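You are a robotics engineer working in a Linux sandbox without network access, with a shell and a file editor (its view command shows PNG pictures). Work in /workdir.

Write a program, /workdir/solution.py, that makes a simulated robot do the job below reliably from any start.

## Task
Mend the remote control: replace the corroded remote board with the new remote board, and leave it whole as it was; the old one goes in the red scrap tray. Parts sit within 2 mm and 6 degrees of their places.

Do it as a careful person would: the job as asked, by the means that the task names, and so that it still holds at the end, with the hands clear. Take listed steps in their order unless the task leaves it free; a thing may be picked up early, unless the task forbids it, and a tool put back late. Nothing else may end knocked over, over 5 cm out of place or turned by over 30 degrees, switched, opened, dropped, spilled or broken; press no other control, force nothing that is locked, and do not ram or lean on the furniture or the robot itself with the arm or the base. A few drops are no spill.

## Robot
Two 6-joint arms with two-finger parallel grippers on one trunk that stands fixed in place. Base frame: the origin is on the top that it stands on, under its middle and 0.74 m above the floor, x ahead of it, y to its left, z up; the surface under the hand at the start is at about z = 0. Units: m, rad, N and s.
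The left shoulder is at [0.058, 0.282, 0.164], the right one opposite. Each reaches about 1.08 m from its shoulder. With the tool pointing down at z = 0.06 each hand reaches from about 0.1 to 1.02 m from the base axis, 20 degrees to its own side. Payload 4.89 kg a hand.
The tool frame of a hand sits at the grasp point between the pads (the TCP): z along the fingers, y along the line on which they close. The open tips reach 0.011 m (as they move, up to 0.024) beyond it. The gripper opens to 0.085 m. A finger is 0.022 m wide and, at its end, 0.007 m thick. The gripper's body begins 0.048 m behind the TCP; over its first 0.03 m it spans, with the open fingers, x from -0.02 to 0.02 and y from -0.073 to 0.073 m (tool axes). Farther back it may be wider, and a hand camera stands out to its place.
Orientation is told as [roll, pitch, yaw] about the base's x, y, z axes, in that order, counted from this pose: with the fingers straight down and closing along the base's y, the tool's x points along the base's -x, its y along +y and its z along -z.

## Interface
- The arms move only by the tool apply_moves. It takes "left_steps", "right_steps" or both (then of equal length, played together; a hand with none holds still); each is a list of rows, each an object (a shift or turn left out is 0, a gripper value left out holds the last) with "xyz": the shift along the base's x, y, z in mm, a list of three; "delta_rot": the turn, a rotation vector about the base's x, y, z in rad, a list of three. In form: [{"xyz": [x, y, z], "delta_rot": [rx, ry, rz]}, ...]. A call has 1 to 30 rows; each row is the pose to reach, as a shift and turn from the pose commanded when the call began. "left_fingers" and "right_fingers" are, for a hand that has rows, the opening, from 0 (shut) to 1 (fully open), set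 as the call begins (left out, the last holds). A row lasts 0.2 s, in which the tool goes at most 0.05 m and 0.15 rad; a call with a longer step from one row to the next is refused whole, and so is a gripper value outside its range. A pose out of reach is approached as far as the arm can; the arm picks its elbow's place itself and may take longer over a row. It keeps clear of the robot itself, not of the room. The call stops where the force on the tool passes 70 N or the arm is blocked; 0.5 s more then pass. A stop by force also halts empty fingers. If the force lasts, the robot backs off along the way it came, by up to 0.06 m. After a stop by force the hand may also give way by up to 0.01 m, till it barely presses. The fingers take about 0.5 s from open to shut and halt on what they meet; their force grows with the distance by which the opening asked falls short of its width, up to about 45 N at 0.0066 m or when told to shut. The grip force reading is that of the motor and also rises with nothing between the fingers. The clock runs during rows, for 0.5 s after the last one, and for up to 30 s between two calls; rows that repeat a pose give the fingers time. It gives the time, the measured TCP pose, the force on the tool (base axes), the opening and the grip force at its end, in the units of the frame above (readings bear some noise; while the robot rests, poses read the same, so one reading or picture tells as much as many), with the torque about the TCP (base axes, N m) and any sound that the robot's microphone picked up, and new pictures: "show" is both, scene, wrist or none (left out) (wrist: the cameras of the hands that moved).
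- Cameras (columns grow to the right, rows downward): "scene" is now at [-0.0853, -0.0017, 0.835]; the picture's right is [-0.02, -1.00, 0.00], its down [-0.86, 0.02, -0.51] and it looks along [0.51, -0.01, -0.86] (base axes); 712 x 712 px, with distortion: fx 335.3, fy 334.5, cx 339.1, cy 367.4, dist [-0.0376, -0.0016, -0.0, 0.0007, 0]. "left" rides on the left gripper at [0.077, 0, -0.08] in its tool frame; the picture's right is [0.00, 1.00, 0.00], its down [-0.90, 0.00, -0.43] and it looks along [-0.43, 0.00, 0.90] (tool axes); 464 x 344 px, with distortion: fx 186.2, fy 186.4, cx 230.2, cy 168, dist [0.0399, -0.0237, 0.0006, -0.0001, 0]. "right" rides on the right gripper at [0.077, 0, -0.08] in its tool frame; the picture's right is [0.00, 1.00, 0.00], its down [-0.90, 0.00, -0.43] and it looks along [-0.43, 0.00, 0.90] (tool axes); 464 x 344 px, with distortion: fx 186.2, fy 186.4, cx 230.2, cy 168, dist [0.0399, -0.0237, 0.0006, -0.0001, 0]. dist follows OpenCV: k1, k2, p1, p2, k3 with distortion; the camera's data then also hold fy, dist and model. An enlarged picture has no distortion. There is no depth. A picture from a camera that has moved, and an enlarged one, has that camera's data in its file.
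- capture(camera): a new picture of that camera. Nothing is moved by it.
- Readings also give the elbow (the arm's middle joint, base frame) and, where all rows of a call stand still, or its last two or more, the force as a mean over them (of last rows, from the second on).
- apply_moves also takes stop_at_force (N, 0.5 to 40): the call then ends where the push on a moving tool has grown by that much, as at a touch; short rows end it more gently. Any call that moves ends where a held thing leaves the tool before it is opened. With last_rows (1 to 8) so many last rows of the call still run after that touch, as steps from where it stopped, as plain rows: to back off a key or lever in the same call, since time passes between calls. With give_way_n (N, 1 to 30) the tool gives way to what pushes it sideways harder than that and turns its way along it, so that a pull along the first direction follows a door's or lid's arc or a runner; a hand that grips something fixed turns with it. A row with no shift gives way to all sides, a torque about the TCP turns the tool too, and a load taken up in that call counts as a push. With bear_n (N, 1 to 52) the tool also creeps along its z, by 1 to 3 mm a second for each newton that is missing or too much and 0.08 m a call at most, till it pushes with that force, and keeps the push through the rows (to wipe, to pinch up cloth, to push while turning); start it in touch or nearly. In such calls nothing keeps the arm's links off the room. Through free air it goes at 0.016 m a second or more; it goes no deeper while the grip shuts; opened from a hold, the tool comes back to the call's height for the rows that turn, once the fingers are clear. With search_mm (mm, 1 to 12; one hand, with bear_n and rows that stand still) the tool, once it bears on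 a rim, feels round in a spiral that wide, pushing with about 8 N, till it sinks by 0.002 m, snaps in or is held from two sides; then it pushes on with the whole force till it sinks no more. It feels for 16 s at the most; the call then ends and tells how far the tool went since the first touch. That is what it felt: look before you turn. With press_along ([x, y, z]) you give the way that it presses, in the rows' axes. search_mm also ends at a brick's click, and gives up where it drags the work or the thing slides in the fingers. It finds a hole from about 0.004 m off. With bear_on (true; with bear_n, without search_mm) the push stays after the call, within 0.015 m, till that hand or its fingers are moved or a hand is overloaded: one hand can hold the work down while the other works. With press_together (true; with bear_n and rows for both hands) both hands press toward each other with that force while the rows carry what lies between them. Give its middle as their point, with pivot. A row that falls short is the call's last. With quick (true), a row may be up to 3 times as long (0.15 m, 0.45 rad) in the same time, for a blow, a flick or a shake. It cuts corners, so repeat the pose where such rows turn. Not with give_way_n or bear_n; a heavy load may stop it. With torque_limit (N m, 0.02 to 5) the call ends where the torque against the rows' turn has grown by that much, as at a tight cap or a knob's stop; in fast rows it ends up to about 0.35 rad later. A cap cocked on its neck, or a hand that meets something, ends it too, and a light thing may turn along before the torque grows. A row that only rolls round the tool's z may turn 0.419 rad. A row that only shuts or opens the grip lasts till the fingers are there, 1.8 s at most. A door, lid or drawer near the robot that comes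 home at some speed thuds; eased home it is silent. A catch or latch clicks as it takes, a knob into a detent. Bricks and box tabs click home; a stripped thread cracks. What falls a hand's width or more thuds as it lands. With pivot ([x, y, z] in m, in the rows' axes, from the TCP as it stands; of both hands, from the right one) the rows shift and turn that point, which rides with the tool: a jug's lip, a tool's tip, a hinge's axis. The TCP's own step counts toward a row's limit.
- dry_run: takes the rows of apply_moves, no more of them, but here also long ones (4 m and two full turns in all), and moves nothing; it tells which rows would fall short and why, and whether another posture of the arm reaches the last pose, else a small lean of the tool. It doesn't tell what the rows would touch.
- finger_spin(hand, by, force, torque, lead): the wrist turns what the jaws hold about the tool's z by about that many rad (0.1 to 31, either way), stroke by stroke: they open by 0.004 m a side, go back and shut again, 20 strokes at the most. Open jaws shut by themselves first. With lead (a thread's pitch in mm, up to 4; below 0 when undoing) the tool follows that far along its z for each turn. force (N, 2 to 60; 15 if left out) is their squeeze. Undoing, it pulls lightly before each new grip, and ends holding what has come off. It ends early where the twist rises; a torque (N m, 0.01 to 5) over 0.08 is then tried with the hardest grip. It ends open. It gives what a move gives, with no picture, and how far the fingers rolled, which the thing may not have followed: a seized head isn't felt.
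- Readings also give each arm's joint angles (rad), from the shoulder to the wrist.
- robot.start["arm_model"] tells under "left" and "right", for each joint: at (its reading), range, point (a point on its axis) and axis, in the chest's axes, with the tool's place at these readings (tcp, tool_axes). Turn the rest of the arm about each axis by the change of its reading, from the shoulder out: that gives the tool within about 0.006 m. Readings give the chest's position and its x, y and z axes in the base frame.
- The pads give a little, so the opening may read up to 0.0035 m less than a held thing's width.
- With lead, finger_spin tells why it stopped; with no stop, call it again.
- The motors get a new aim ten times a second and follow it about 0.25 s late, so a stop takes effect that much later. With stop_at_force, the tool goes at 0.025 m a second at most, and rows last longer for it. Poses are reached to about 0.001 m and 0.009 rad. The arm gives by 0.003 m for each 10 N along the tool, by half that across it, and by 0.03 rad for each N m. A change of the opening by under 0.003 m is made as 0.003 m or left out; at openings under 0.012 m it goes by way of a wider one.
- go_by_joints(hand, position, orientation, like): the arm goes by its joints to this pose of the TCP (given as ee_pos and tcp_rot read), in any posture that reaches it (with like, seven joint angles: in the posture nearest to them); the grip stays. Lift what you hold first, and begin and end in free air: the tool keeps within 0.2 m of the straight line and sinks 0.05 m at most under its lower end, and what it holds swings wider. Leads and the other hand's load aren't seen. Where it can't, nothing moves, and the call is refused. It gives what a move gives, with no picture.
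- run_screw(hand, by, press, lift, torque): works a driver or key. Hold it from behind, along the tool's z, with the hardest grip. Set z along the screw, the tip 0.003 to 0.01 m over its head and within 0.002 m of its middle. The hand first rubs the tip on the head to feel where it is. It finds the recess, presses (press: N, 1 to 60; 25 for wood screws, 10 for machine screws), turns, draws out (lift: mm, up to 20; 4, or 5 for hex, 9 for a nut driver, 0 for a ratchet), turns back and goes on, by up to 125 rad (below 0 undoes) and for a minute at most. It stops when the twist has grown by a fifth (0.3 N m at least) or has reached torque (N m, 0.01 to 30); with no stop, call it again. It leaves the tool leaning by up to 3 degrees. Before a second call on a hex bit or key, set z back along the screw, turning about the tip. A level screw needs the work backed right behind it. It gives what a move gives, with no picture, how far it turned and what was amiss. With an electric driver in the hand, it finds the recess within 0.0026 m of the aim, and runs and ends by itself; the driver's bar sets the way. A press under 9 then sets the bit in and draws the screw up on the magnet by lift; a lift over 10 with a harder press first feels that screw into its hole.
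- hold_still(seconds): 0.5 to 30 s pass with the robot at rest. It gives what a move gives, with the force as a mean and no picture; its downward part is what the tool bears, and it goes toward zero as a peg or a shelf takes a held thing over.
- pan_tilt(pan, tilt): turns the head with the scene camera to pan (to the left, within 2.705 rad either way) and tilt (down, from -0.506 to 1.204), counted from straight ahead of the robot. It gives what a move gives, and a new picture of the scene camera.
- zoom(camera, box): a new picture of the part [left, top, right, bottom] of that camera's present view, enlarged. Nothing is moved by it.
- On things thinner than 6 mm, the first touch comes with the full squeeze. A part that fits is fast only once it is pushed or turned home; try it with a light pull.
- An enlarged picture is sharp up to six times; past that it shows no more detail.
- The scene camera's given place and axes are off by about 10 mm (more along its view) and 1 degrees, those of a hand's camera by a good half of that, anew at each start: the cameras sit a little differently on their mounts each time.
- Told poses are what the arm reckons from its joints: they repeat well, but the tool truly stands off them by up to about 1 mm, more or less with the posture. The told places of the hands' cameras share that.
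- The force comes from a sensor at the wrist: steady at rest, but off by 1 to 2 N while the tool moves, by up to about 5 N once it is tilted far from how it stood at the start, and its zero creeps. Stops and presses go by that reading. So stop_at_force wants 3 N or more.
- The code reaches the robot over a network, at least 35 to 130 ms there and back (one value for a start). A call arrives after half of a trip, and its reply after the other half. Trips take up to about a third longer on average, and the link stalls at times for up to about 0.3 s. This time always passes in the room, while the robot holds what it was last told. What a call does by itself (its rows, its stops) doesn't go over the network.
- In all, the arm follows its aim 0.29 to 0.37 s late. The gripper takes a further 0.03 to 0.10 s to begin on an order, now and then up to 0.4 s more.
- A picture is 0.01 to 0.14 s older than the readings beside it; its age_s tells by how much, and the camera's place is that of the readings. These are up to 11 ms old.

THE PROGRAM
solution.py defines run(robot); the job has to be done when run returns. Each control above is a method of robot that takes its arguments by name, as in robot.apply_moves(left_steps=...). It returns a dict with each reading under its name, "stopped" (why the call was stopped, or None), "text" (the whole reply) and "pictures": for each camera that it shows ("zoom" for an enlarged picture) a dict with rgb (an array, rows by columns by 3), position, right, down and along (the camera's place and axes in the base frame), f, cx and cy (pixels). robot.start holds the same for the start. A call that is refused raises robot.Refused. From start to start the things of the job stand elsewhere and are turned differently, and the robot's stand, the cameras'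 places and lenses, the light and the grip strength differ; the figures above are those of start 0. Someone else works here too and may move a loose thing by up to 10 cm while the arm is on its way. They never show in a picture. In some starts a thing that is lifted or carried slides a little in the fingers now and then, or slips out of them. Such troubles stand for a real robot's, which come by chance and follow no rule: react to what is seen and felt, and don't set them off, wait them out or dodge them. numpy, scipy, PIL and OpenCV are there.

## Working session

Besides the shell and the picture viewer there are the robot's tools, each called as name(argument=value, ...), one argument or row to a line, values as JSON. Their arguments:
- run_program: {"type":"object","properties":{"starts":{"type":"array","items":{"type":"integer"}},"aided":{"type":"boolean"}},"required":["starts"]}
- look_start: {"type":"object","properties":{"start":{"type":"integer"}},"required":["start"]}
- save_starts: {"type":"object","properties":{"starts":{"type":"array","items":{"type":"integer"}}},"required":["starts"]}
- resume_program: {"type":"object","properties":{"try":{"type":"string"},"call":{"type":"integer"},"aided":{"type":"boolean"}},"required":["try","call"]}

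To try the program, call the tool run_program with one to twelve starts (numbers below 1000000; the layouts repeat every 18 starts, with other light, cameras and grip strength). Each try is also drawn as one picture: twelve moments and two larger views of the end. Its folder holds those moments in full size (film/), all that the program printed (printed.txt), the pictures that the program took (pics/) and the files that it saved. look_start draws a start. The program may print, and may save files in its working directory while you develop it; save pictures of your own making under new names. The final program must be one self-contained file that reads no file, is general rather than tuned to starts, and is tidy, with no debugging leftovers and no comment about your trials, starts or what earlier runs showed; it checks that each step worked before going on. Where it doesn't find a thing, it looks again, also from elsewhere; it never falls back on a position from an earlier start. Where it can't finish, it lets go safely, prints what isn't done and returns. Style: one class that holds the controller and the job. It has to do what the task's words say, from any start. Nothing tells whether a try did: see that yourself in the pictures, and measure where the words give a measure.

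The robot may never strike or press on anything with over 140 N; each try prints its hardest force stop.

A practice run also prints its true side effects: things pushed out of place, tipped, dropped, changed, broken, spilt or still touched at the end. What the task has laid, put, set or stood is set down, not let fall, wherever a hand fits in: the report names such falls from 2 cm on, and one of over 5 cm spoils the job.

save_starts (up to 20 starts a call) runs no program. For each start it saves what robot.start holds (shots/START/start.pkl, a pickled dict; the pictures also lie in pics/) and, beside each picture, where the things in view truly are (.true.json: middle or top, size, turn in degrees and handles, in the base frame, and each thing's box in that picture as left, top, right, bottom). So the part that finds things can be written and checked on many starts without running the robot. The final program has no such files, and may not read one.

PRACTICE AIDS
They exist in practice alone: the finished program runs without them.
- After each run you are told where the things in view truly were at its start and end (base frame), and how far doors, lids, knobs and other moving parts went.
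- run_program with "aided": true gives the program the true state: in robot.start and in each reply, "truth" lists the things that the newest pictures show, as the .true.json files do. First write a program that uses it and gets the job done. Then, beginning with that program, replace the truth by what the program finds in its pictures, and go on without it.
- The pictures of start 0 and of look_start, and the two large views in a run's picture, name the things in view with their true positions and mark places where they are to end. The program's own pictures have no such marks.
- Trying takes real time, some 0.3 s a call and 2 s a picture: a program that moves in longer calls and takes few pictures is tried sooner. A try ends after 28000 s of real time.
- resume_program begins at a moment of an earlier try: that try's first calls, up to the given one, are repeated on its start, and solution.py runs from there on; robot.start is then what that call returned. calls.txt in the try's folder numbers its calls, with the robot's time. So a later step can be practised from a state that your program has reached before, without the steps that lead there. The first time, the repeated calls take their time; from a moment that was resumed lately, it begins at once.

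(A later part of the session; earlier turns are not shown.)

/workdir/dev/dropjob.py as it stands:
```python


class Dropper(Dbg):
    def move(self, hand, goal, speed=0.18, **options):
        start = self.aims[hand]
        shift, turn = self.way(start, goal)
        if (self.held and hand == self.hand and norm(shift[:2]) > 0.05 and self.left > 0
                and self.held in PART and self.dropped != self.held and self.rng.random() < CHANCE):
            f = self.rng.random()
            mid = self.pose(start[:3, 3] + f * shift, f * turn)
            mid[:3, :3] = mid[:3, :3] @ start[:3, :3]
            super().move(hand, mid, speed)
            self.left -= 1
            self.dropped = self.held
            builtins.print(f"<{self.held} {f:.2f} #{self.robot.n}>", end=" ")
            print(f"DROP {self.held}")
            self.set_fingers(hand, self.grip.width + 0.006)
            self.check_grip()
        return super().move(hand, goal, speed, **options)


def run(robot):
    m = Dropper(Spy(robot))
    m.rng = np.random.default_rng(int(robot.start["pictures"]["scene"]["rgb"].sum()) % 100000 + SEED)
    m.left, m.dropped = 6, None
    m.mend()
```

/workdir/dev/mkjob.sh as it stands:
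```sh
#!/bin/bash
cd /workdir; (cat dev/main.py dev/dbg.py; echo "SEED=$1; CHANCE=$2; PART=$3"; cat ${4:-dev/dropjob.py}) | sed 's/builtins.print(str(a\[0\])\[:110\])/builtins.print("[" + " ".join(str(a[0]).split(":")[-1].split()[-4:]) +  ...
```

run_program(
  starts=[60,61,62,63,64,65,66,67,68,69,70,71],
)

```text
start 60: the program ran to its end; ended at 507 s after 310 calls; force stops 0; side effects: none; picture: runs/055_start60/film.png
truly, at the start (base frame, m): remote body middle [0.332, -0.004, 0.02], turned -103.0 degrees; new remote board middle [0.406, -0.196, 0.016], turned -90.0 degrees; rubber keypad middle [0.337, 0.016, 0.032], turned -103.0 degrees; face plate middle [0.337, 0.016, 0.026], turned -103.0 degrees; red scrap tray top [0.342, 0.224, 0.011], turned 90.0 degrees; remote control leaflet middle [0.598, 0.077, 0.133], turned -85.0 degrees; scrap tray middle [0.342, 0.224, 0.016], turned -90.0 degrees; job board middle [0.332, 0.014, 0.008], turned -90.0 degrees
truly, at the end (base frame, m): remote body middle [0.331, -0.004, 0.02], turned -103.0 degrees; new remote board middle [0.335, 0.015, 0.026], turned -103.0 degrees; rubber keypad middle [0.336, 0.016, 0.032], turned -103.0 degrees; face plate middle [0.335, 0.015, 0.026], turned -103.0 degrees; corroded remote board middle [0.343, 0.224, 0.012], turned 0.0 degrees; red scrap tray top [0.342, 0.224, 0.011], turned 90.0 degrees; blue t-shirt middle [0.504, 0.651, 0.046], its own corners (two of the hem, then the upper outer ends) [[0.461, 0.553, 0.002], [0.48, 0.585, 0.001], [0.544, 0.555, 0.03], [0.529, 0.555, 0.004]], the middle of its top edge [0.525, 0.71, 0.079], 13% lying open; scrap tray middle [0.342, 0.224, 0.016], turned -90.0 degrees; remote control leaflet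 middle [0.598, 0.077, 0.133], turned -85.0 degrees
The remote is mended, and the old board is in the scrap tray.

start 61: the program ran to its end; ended at 489 s after 296 calls; force stops 0; side effects: none; picture: runs/055_start61/film.png
truly, at the start (base frame, m): remote body middle [0.284, 0.037, 0.02], turned -124.0 degrees; new remote board middle [0.364, -0.142, 0.016], turned -92.0 degrees; rubber keypad middle [0.295, 0.054, 0.032], turned -124.0 degrees; face plate middle [0.295, 0.054, 0.026], turned -124.0 degrees; red scrap tray top [0.31, 0.28, 0.011], turned 88.0 degrees; remote control leaflet middle [0.544, -0.043, 0.133], turned -92.0 degrees; scrap tray middle [0.31, 0.28, 0.016], turned -92.0 degrees; job board middle [0.295, 0.07, 0.008], turned -92.0 degrees
truly, at the end (base frame, m): remote body middle [0.283, 0.037, 0.02], turned -124.0 degrees; new remote board middle [0.295, 0.054, 0.026], turned -124.0 degrees; rubber keypad middle [0.295, 0.054, 0.032], turned -124.0 degrees; face plate middle [0.295, 0.054, 0.026], turned -124.0 degrees; corroded remote board middle [0.312, 0.279, 0.012], turned -2.0 degrees; red scrap tray top [0.31, 0.28, 0.011], turned 88.0 degrees; scrap tray middle [0.31, 0.28, 0.016], turned -92.0 degrees; blue t-shirt middle [0.454, 0.701, 0.046], its own corners (two of the hem, then the upper outer ends) [[0.411, 0.603, 0.002], [0.43, 0.635, 0.001], [0.494, 0.605, 0.03], [0.479, 0.605, 0.004]], the middle of its top edge [0.475, 0.76, 0.079], 13% lying open
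The remote is mended, and the old board is in the scrap tray.

start 62: the program ran to its end; ended at 524 s after 309 calls; force stops 0; side effects: none; picture: runs/055_start62/film.png
truly, at the start (base frame, m): remote body middle [0.259, -0.012, 0.02], turned -90.0 degrees; new remote board middle [0.396, -0.209, 0.016], turned -94.0 degrees; rubber keypad middle [0.259, 0.008, 0.032], turned -90.0 degrees; face plate middle [0.259, 0.008, 0.026], turned -90.0 degrees; red scrap tray top [0.36, 0.215, 0.011], turned 86.0 degrees; remote control leaflet middle [0.625, -0.075, 0.133], turned -90.0 degrees; scrap tray middle [0.36, 0.215, 0.016], turned -94.0 degrees
truly, at the end (base frame, m): remote body middle [0.26, -0.01, 0.02], turned -89.0 degrees; new remote board middle [0.26, 0.01, 0.026], turned -89.0 degrees; rubber keypad middle [0.26, 0.01, 0.032], turned -90.0 degrees; face plate middle [0.26, 0.01, 0.026], turned -90.0 degrees; corroded remote board middle [0.361, 0.214, 0.012], turned -4.0 degrees; red scrap tray top [0.36, 0.214, 0.011], turned 86.0 degrees; blue t-shirt middle [0.503, 0.652, 0.046], its own corners (two of the hem, then the upper outer ends) [[0.461, 0.553, 0.002], [0.479, 0.585, 0.001], [0.543, 0.555, 0.03], [0.529, 0.555, 0.004]], the middle of its top edge [0.525, 0.71, 0.079], 13% lying open; scrap tray middle [0.36, 0.214, 0.016], turned -94.0 degrees
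The remote is mended, and the old board is in the scrap tray.

start 63: the program ran to its end; ended at 524 s after 315 calls; force stops 0; side effects: none; picture: runs/055_start63/film.png
truly, at the start (base frame, m): remote body middle [0.305, 0.049, 0.02], turned -116.0 degrees; new remote board middle [0.423, -0.212, 0.016], turned -90.0 degrees; rubber keypad middle [0.314, 0.067, 0.032], turned -116.0 degrees; face plate middle [0.314, 0.067, 0.026], turned -116.0 degrees; red scrap tray top [0.356, 0.208, 0.011], turned 90.0 degrees; remote control leaflet middle [0.619, 0.057, 0.133], turned -89.0 degrees; scrap tray middle [0.356, 0.208, 0.016], turned -90.0 degrees; job board middle [0.347, -0.002, 0.008], turned -90.0 degrees; blue t-shirt middle [0.504, 0.651, 0.046], its own corners (two of the hem, then the upper outer ends) [[0.461, 0.553, 0.002], [0.48, 0.585, 0.001], [0.544, 0.555, 0.03], [0.529, 0.555, 0.004]], the middle of its top edge [0.525, 0.71, 0.079], 13% lying open
truly, at the end (base frame, m): remote body middle [0.303, 0.05, 0.02], turned -116.0 degrees; new remote board middle [0.312, 0.068, 0.026], turned -116.0 degrees; rubber keypad middle [0.312, 0.068, 0.032], turned -116.0 degrees; face plate middle [0.312, 0.068, 0.026], turned -116.0 degrees; corroded remote board middle [0.356, 0.208, 0.012], turned 0.0 degrees; red scrap tray top [0.356, 0.208, 0.011], turned 90.0 degrees; blue t-shirt middle [0.504, 0.651, 0.046], its own corners (two of the hem, then the upper outer ends) [[0.461, 0.553, 0.002], [0.48, 0.585, 0.001], [0.544, 0.555, 0.03], [0.529, 0.555, 0.004]], the middle of its top edge [0.525, 0.71, 0.079], 13% lying open; scrap tray middle [0.356, 0.208, 0.016], turned -90.0 degrees
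Trying again to take the keypad out: the fingers did not close on the keypad.
The remote is mended, and the old board is in the scrap tray.

start 64: the program ran to its end; ended at 466 s after 288 calls; force stops 0; side effects: none; picture: runs/055_start64/film.png
truly, at the start (base frame, m): remote body middle [0.328, 0.01, 0.02], turned -87.0 degrees; new remote board middle [0.427, -0.192, 0.016], turned -91.0 degrees; rubber keypad middle [0.327, 0.03, 0.032], turned -87.0 degrees; face plate middle [0.327, 0.03, 0.026], turned -87.0 degrees; red scrap tray top [0.367, 0.228, 0.011], turned 89.0 degrees; remote control leaflet middle [0.616, -0.061, 0.133], turned -90.0 degrees; scrap tray middle [0.367, 0.228, 0.016], turned -91.0 degrees; job board middle [0.354, 0.019, 0.008], turned -91.0 degrees
truly, at the end (base frame, m): remote body middle [0.329, 0.01, 0.02], turned -87.0 degrees; new remote board middle [0.328, 0.03, 0.026], turned -87.0 degrees; rubber keypad middle [0.328, 0.03, 0.032], turned -87.0 degrees; face plate middle [0.328, 0.03, 0.026], turned -87.0 degrees; corroded remote board middle [0.367, 0.228, 0.012], turned -1.0 degrees; red scrap tray top [0.367, 0.228, 0.011], turned 89.0 degrees; blue t-shirt middle [0.504, 0.651, 0.046], its own corners (two of the hem, then the upper outer ends) [[0.461, 0.553, 0.002], [0.48, 0.585, 0.001], [0.544, 0.555, 0.03], [0.529, 0.555, 0.004]], the middle of its top edge [0.525, 0.71, 0.079], 13% lying open; scrap tray middle [0.367, 0.228, 0.016], turned -91.0 degrees
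The remote is mended, and the old board is in the scrap tray.

start 65: the program ran to its end; ended at 484 s after 292 calls; force stops 0; side effects: none; picture: runs/055_start65/film.png
truly, at the start (base frame, m): remote body middle [0.296, -0.051, 0.02], turned -83.0 degrees; new remote board middle [0.422, -0.212, 0.016], turned -90.0 degrees; rubber keypad middle [0.294, -0.031, 0.032], turned -83.0 degrees; face plate middle [0.294, -0.031, 0.026], turned -83.0 degrees; red scrap tray top [0.356, 0.208, 0.011], turned 90.0 degrees; remote control leaflet middle [0.61, -0.071, 0.133], turned -88.0 degrees; scrap tray middle [0.356, 0.208, 0.016], turned -90.0 degrees; job board middle [0.347, -0.002, 0.008], turned -90.0 degrees
truly, at the end (base frame, m): remote body middle [0.296, -0.051, 0.02], turned -83.0 degrees; new remote board middle [0.294, -0.031, 0.026], turned -83.0 degrees; rubber keypad middle [0.293, -0.032, 0.032], turned -83.0 degrees; face plate middle [0.293, -0.031, 0.026], turned -83.0 degrees; corroded remote board middle [0.356, 0.208, 0.012], turned 0.0 degrees; red scrap tray top [0.356, 0.208, 0.011], turned 90.0 degrees; blue t-shirt middle [0.504, 0.651, 0.046], its own corners (two of the hem, then the upper outer ends) [[0.461, 0.553, 0.002], [0.48, 0.585, 0.001], [0.544, 0.555, 0.03], [0.529, 0.555, 0.004]], the middle of its top edge [0.525, 0.71, 0.079], 13% lying open; scrap tray middle [0.356, 0.208, 0.016], turned -90.0 degrees
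The remote is mended, and the old board is in the scrap tray.

start 66: the program ran to its end; ended at 501 s after 302 calls; force stops 0; side effects: none; picture: runs/055_start66/film.png
truly, at the start (base frame, m): remote body middle [0.335, -0.053, 0.02], turned -66.0 degrees; new remote board middle [0.442, -0.197, 0.016], turned -85.0 degrees; rubber keypad middle [0.326, -0.035, 0.032], turned -66.0 degrees; face plate middle [0.326, -0.035, 0.026], turned -66.0 degrees; red scrap tray top [0.343, 0.217, 0.011], turned 95.0 degrees; remote control leaflet middle [0.62, 0.07, 0.133], turned -91.0 degrees; scrap tray middle [0.343, 0.217, 0.016], turned -85.0 degrees; job board middle [0.35, 0.006, 0.008], turned -85.0 degrees
truly, at the end (base frame, m): remote body middle [0.334, -0.052, 0.02], turned -66.0 degrees; new remote board middle [0.325, -0.035, 0.026], turned -66.0 degrees; rubber keypad middle [0.326, -0.034, 0.032], turned -66.0 degrees; face plate middle [0.325, -0.034, 0.026], turned -66.0 degrees; corroded remote board middle [0.343, 0.216, 0.012], turned 4.0 degrees; red scrap tray top [0.343, 0.217, 0.011], turned 95.0 degrees; blue t-shirt middle [0.503, 0.652, 0.046], its own corners (two of the hem, then the upper outer ends) [[0.461, 0.553, 0.002], [0.479, 0.585, 0.001], [0.543, 0.555, 0.03], [0.529, 0.555, 0.004]], the middle of its top edge [0.525, 0.71, 0.079], 13% lying open; scrap tray middle [0.343, 0.217, 0.016], turned -85.0 degrees; remote control leaflet middle [0.62, 0.07, 0.133], turned -91.0 degrees
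The remote is mended, and the old board is in the scrap tray.

start 67: the program ran to its end; ended at 485 s after 312 calls; force stops 0; side effects: none; picture: runs/055_start67/film.png
truly, at the start (base frame, m): remote body middle [0.264, 0.095, 0.02], turned -46.0 degrees; new remote board middle [0.317, -0.149, 0.016], turned -92.0 degrees; rubber keypad middle [0.25, 0.109, 0.032], turned -46.0 degrees; face plate middle [0.25, 0.109, 0.026], turned -46.0 degrees; red scrap tray top [0.265, 0.273, 0.011], turned 88.0 degrees; remote control leaflet middle [0.506, 0.125, 0.133], turned -91.0 degrees; job board middle [0.249, 0.063, 0.008], turned -92.0 degrees; blue t-shirt middle [0.404, 0.701, 0.046], its own corners (two of the hem, then the upper outer ends) [[0.361, 0.603, 0.002], [0.38, 0.635, 0.001], [0.444, 0.605, 0.03], [0.429, 0.605, 0.004]], the middle of its top edge [0.425, 0.76, 0.079], 13% lying open; scrap tray middle [0.265, 0.273, 0.016], turned -92.0 degrees
truly, at the end (base frame, m): remote body middle [0.264, 0.095, 0.02], turned -46.0 degrees; new remote board middle [0.249, 0.11, 0.026], turned -46.0 degrees; rubber keypad middle [0.25, 0.109, 0.032], turned -46.0 degrees; face plate middle [0.25, 0.11, 0.026], turned -45.0 degrees; corroded remote board middle [0.265, 0.273, 0.012], turned -2.0 degrees; red scrap tray top [0.265, 0.273, 0.011], turned 88.0 degrees; remote control leaflet middle [0.506, 0.125, 0.133], turned -91.0 degrees; blue t-shirt middle [0.404, 0.701, 0.046], its own corners (two of the hem, then the upper outer ends) [[0.361, 0.603, 0.002], [0.38, 0.635, 0.001], [0.444, 0.605, 0.03], [0.429, 0.605, 0.004]], the middle of its top edge [0.425, 0.76, 0.079], 13% lying open; scrap tray middle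 [0.265, 0.273, 0.016], turned -92.0 degrees
The remote is mended, and the old board is in the scrap tray.

start 68: the program ran to its end; ended at 485 s after 293 calls; force stops 0; side effects: none; picture: runs/055_start68/film.png
truly, at the start (base frame, m): remote body middle [0.299, -0.008, 0.02], turned -88.0 degrees; new remote board middle [0.444, -0.156, 0.016], turned -86.0 degrees; rubber keypad middle [0.298, 0.012, 0.032], turned -88.0 degrees; face plate middle [0.298, 0.012, 0.026], turned -88.0 degrees; red scrap tray top [0.347, 0.258, 0.011], turned 94.0 degrees; remote control leaflet middle [0.617, 0.072, 0.133], turned -89.0 degrees; scrap tray middle [0.347, 0.258, 0.016], turned -86.0 degrees; job board middle [0.353, 0.048, 0.008], turned -86.0 degrees
truly, at the end (base frame, m): remote body middle [0.3, -0.008, 0.02], turned -88.0 degrees; new remote board middle [0.299, 0.012, 0.026], turned -88.0 degrees; rubber keypad middle [0.299, 0.012, 0.032], turned -88.0 degrees; face plate middle [0.299, 0.012, 0.026], turned -88.0 degrees; corroded remote board middle [0.349, 0.258, 0.012], turned 4.0 degrees; red scrap tray top [0.347, 0.258, 0.011], turned 94.0 degrees; scrap tray middle [0.347, 0.258, 0.016], turned -86.0 degrees; blue t-shirt middle [0.504, 0.701, 0.046], its own corners (two of the hem, then the upper outer ends) [[0.461, 0.603, 0.002], [0.48, 0.635, 0.001], [0.544, 0.605, 0.03], [0.529, 0.605, 0.004]], the middle of its top edge [0.525, 0.76, 0.079], 13% lying open; remote control leaflet middle [0.617, 0.072, 0.133], turned -89.0 degrees
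Trying again to take the keypad out: the keypad slipped out of the fingers.
The remote is mended, and the old board is in the scrap tray.

start 69: the program ran to its end; ended at 492 s after 306 calls; force stops 0; side effects: none; picture: runs/055_start69/film.png
truly, at the start (base frame, m): remote body middle [0.324, 0.004, 0.02], turned -123.0 degrees; new remote board middle [0.405, -0.195, 0.016], turned -95.0 degrees; rubber keypad middle [0.334, 0.02, 0.032], turned -123.0 degrees; face plate middle [0.334, 0.02, 0.026], turned -123.0 degrees; red scrap tray top [0.376, 0.229, 0.011], turned 85.0 degrees; remote control leaflet middle [0.617, 0.009, 0.133], turned -93.0 degrees; scrap tray middle [0.376, 0.229, 0.016], turned -95.0 degrees; blue t-shirt middle [0.504, 0.651, 0.046], its own corners (two of the hem, then the upper outer ends) [[0.461, 0.553, 0.002], [0.48, 0.585, 0.001], [0.544, 0.555, 0.03], [0.529, 0.555, 0.004]], the middle of its top edge [0.525, 0.71, 0.079], 13% lying open
truly, at the end (base frame, m): remote body middle [0.323, 0.003, 0.02], turned -123.0 degrees; new remote board middle [0.334, 0.02, 0.026], turned -123.0 degrees; rubber keypad middle [0.334, 0.02, 0.032], turned -123.0 degrees; face plate middle [0.334, 0.02, 0.026], turned -123.0 degrees; corroded remote board middle [0.377, 0.228, 0.012], turned -5.0 degrees; red scrap tray top [0.376, 0.229, 0.011], turned 85.0 degrees; blue t-shirt middle [0.504, 0.651, 0.046], its own corners (two of the hem, then the upper outer ends) [[0.461, 0.553, 0.002], [0.48, 0.585, 0.001], [0.544, 0.555, 0.03], [0.529, 0.555, 0.004]], the middle of its top edge [0.525, 0.71, 0.079], 13% lying open; scrap tray middle [0.376, 0.229, 0.016], turned -95.0 degrees
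The remote is mended, and the old board is in the scrap tray.

start 70: the program ran to its end; ended at 494 s after 288 calls; force stops 0; side effects: none; picture: runs/055_start70/film.png
truly, at the start (base frame, m): remote body middle [0.313, 0.115, 0.02], turned -62.0 degrees; new remote board middle [0.346, -0.143, 0.016], turned -92.0 degrees; rubber keypad middle [0.304, 0.133, 0.032], turned -62.0 degrees; face plate middle [0.304, 0.133, 0.026], turned -62.0 degrees; red scrap tray top [0.292, 0.278, 0.011], turned 88.0 degrees; remote control leaflet middle [0.556, -0.015, 0.133], turned -87.0 degrees; blue t-shirt middle [0.454, 0.701, 0.046], its own corners (two of the hem, then the upper outer ends) [[0.411, 0.603, 0.002], [0.43, 0.635, 0.001], [0.494, 0.605, 0.03], [0.479, 0.605, 0.004]], the middle of its top edge [0.475, 0.76, 0.079], 13% lying open; job board middle [0.277, 0.068, 0.008], turned -92.0 degrees; scrap tray middle [0.292, 0.278, 0.016], turned -92.0 degrees
truly, at the end (base frame, m): remote body middle [0.314, 0.115, 0.02], turned -62.0 degrees; new remote board middle [0.305, 0.133, 0.026], turned -62.0 degrees; rubber keypad middle [0.305, 0.133, 0.032], turned -62.0 degrees; face plate middle [0.305, 0.133, 0.026], turned -62.0 degrees; corroded remote board middle [0.293, 0.278, 0.012], turned -1.0 degrees; red scrap tray top [0.292, 0.278, 0.011], turned 88.0 degrees; blue t-shirt middle [0.454, 0.701, 0.046], its own corners (two of the hem, then the upper outer ends) [[0.411, 0.603, 0.002], [0.43, 0.635, 0.001], [0.494, 0.605, 0.03], [0.479, 0.605, 0.004]], the middle of its top edge [0.475, 0.76, 0.079], 13% lying open; scrap tray middle [0.292, 0.278, 0.016], turned -92.0 degrees
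The remote is mended, and the old board is in the scrap tray.

start 71: the program ran to its end; ended at 497 s after 301 calls; force stops 0; side effects: none; picture: runs/055_start71/film.png
truly, at the start (base frame, m): remote body middle [0.329, -0.027, 0.02], turned -79.0 degrees; new remote board middle [0.437, -0.195, 0.016], turned -88.0 degrees; rubber keypad middle [0.325, -0.008, 0.032], turned -79.0 degrees; face plate middle [0.325, -0.008, 0.026], turned -79.0 degrees; red scrap tray top [0.356, 0.222, 0.011], turned 92.0 degrees; remote control leaflet middle [0.603, 0.001, 0.133], turned -89.0 degrees; scrap tray middle [0.356, 0.222, 0.016], turned -88.0 degrees; job board middle [0.354, 0.012, 0.008], turned -88.0 degrees
truly, at the end (base frame, m): remote body middle [0.329, -0.027, 0.02], turned -79.0 degrees; new remote board middle [0.325, -0.007, 0.026], turned -79.0 degrees; rubber keypad middle [0.325, -0.006, 0.032], turned -79.0 degrees; face plate middle [0.325, -0.007, 0.026], turned -79.0 degrees; corroded remote board middle [0.357, 0.222, 0.012], turned 2.0 degrees; red scrap tray top [0.356, 0.222, 0.011], turned 92.0 degrees; blue t-shirt middle [0.504, 0.651, 0.046], its own corners (two of the hem, then the upper outer ends) [[0.461, 0.553, 0.002], [0.48, 0.585, 0.001], [0.544, 0.555, 0.03], [0.529, 0.555, 0.004]], the middle of its top edge [0.525, 0.71, 0.079], 13% lying open; scrap tray middle [0.356, 0.222, 0.016], turned -88.0 degrees
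The remote is mended, and the old board is in the scrap tray.
```

View /workdir/runs/055_start68/film.png

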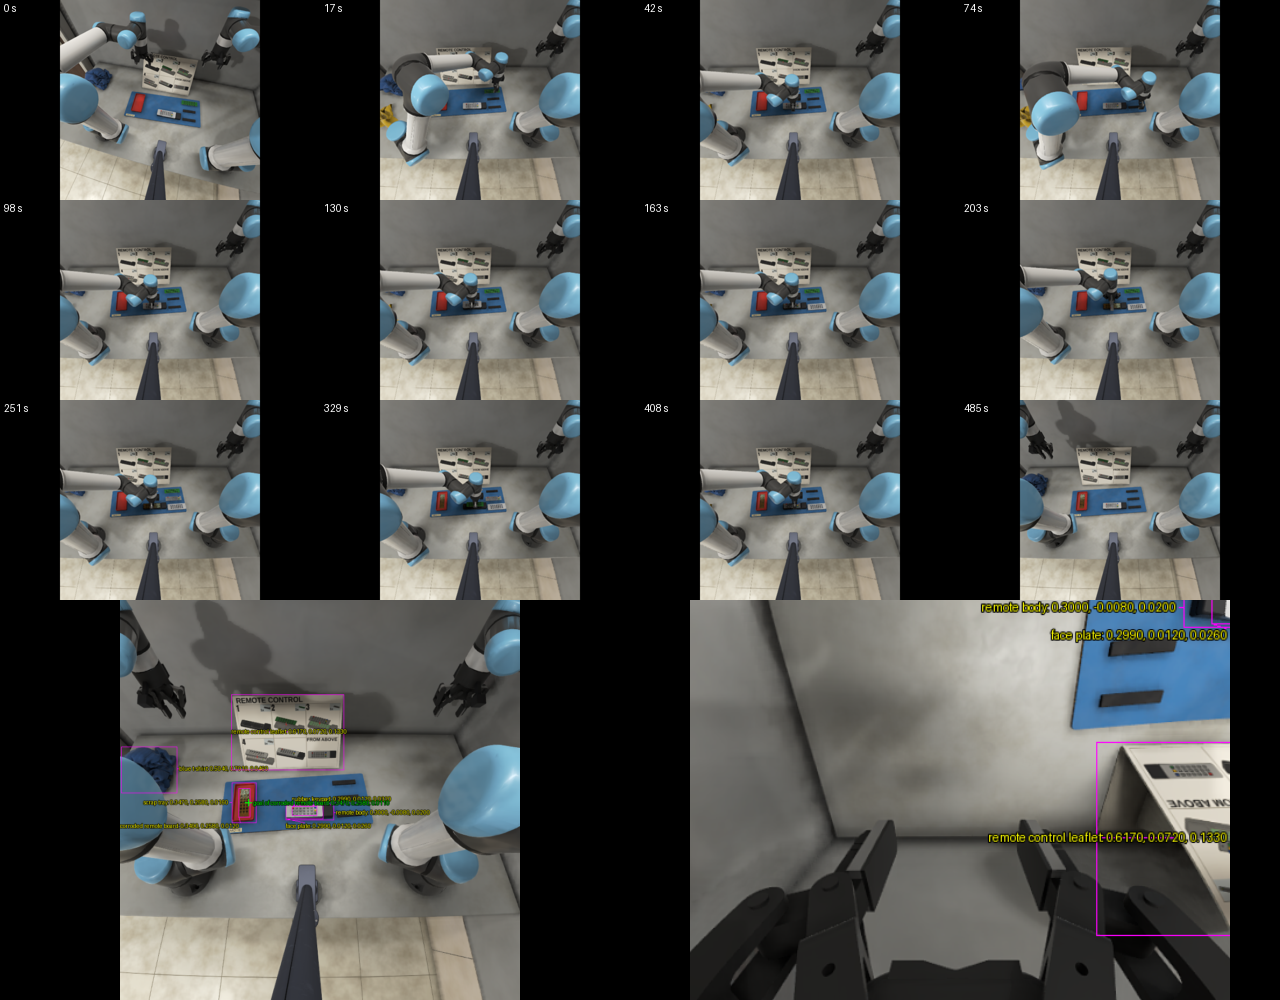

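```bash
cd /workdir; cat dev/replay.py dev/show.py; ls runs/055_start68 runs/055_start68/pics | head -30
```

```text
import sys,pickle,glob,copy; sys.path.insert(0,'/workdir/dev')
from main import *
np.set_printoptions(suppress=True, linewidth=200)
TN = {"remote": "remote body", "body": "remote body", "face plate": "face plate", "keypad": "rubber keypad",
      "old board": "corroded remote board", "new board": "new remote board", "scrap tray": "scrap tray", "job board": "job board"}
class Fake:
    def __init__(s,rep): s.start=rep
    def apply_moves(s,**k): return s.start
def path(run,n): return glob.glob(f'/workdir/runs/{run[0]:03d}_start{run[1]}/look{n:03d}.pkl')[0]
def load(run,n=None):
    state,rep,truth=pickle.load(open(path(run,n) if n is not None else run,'rb'))
    m=RemoteMender(Fake(rep))
    for k,v in state.items(): setattr(m,k,v)
    v=m.look(); m.truth=truth
    return m,v
def err(m,name,place):
    t=m.truth.get(TN.get(name,''))
    if not t: return np.round(place[:3,3]*1000,1)
    c=m.apply(place,(BODY_MIDDLE if name in('remote','body') else 0,0,0))
    return np.round(np.r_[(c[:2]-t['centre'][:2])*1000,(c[2]-t['foot_top_z'][0])*1000,(np.degrees(np.arctan2(place[1,0],place[0,0]))-t['yaw']+45)%90-45],1)
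def overlay(m,v,items,S=2,gamma=0.7,crop=None):
    im=cv2.resize(np.clip(255*(v.image/255)**gamma,0,255).astype(np.uint8),None,fx=S,fy=S,interpolation=cv2.INTER_CUBIC)
    for name,place in items:
        sh=m.shapes[m.kind(name)]
        f=m.match(sh,place,v,2); px=m.project(v,m.apply(place,m.silhouette(sh,place,v)))
        for p,se,cl in zip(px,f.seen,f.close):
            cv2.circle(im,tuple(np.round((p+0.5)*S-0.5).astype(int)),1,(0,255,0) if cl else (255,0,0) if se else (255,255,0),-1)
    if crop: im=im[crop[1]*S:crop[3]*S,crop[0]*S:crop[2]*S]
    return im
def save(ims,cols=3,out='/workdir/pics/s.png'):
    h=max(i.shape[0] for i in ims); w=max(i.shape[1] for i in ims)
    W=np.zeros((h*((len(ims)+cols-1)//cols),w*min(cols,len(ims)),3),np.uint8)
    for k,i in enumerate(ims): W[k//cols*h:k//cols*h+i.shape[0],k%cols*w:k%cols*w+i.shape[1]]=i
    cv2.imwrite(out,W[...,::-1])
import sys,glob,cv2,numpy as np,re,pickle
ims=[]; TN=('face plate','rubber keypad','corroded remote board','new remote board','remote body')
for a in sys.argv[1:]:
    r,s,n=map(int,a.split(','))
    fs=sorted(glob.glob(f'/workdir/runs/{r:03d}_start{s}/look*.pkl'))
    f=[f for f in fs if int(re.search(r'look(\d+)',f).group(1))>=n]
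    f=f[0] if f else fs[-1]
    st,rep,tr=pickle.load(open(f,'rb'))
    im=rep['pictures'][st['hand']]['rgb'][...,::-1]
    print(f,[(k,t['centre'],t['tilt']) for k,t in tr.items() if 'centre' in t and 2<t.get('tilt',0) and k in TN])
    ims.append(cv2.resize(im,None,fx=1.15,fy=1.15,interpolation=cv2.INTER_CUBIC))
while len(ims)%3 and len(ims)>3: ims.append(ims[0]*0)
cv2.imwrite('/workdir/pics/s.png',np.vstack([np.hstack(ims[i:i+3]) for i in range(0,len(ims),3)]))
runs/055_start68:
calls.txt
film
film.png
pics
printed.txt
solution.py

runs/055_start68/pics:
000_left.json
000_left.png
000_right.json
000_right.png
000_scene.json
000_scene.png
005_scene.json
005_scene.png
006_zoom.json
006_zoom.png
008_scene.json
008_scene.png
009_zoom.json
009_zoom.png
013_left.json
013_left.png
016_left.json
016_left.png
020_left.json
020_left.png
024_left.json
```

```bash
cd /workdir; dev/mkjob.sh 7 0.9 '["old board","new board","face plate","keypad"]'; tail -5 solution.py
```

```text
def run(robot):
    m = Dropper(Spy(robot))
    m.rng = np.random.default_rng(int(robot.start["pictures"]["scene"]["rgb"].sum()) % 100000 + SEED)
    m.left, m.dropped = 6, None
    m.mend()
```

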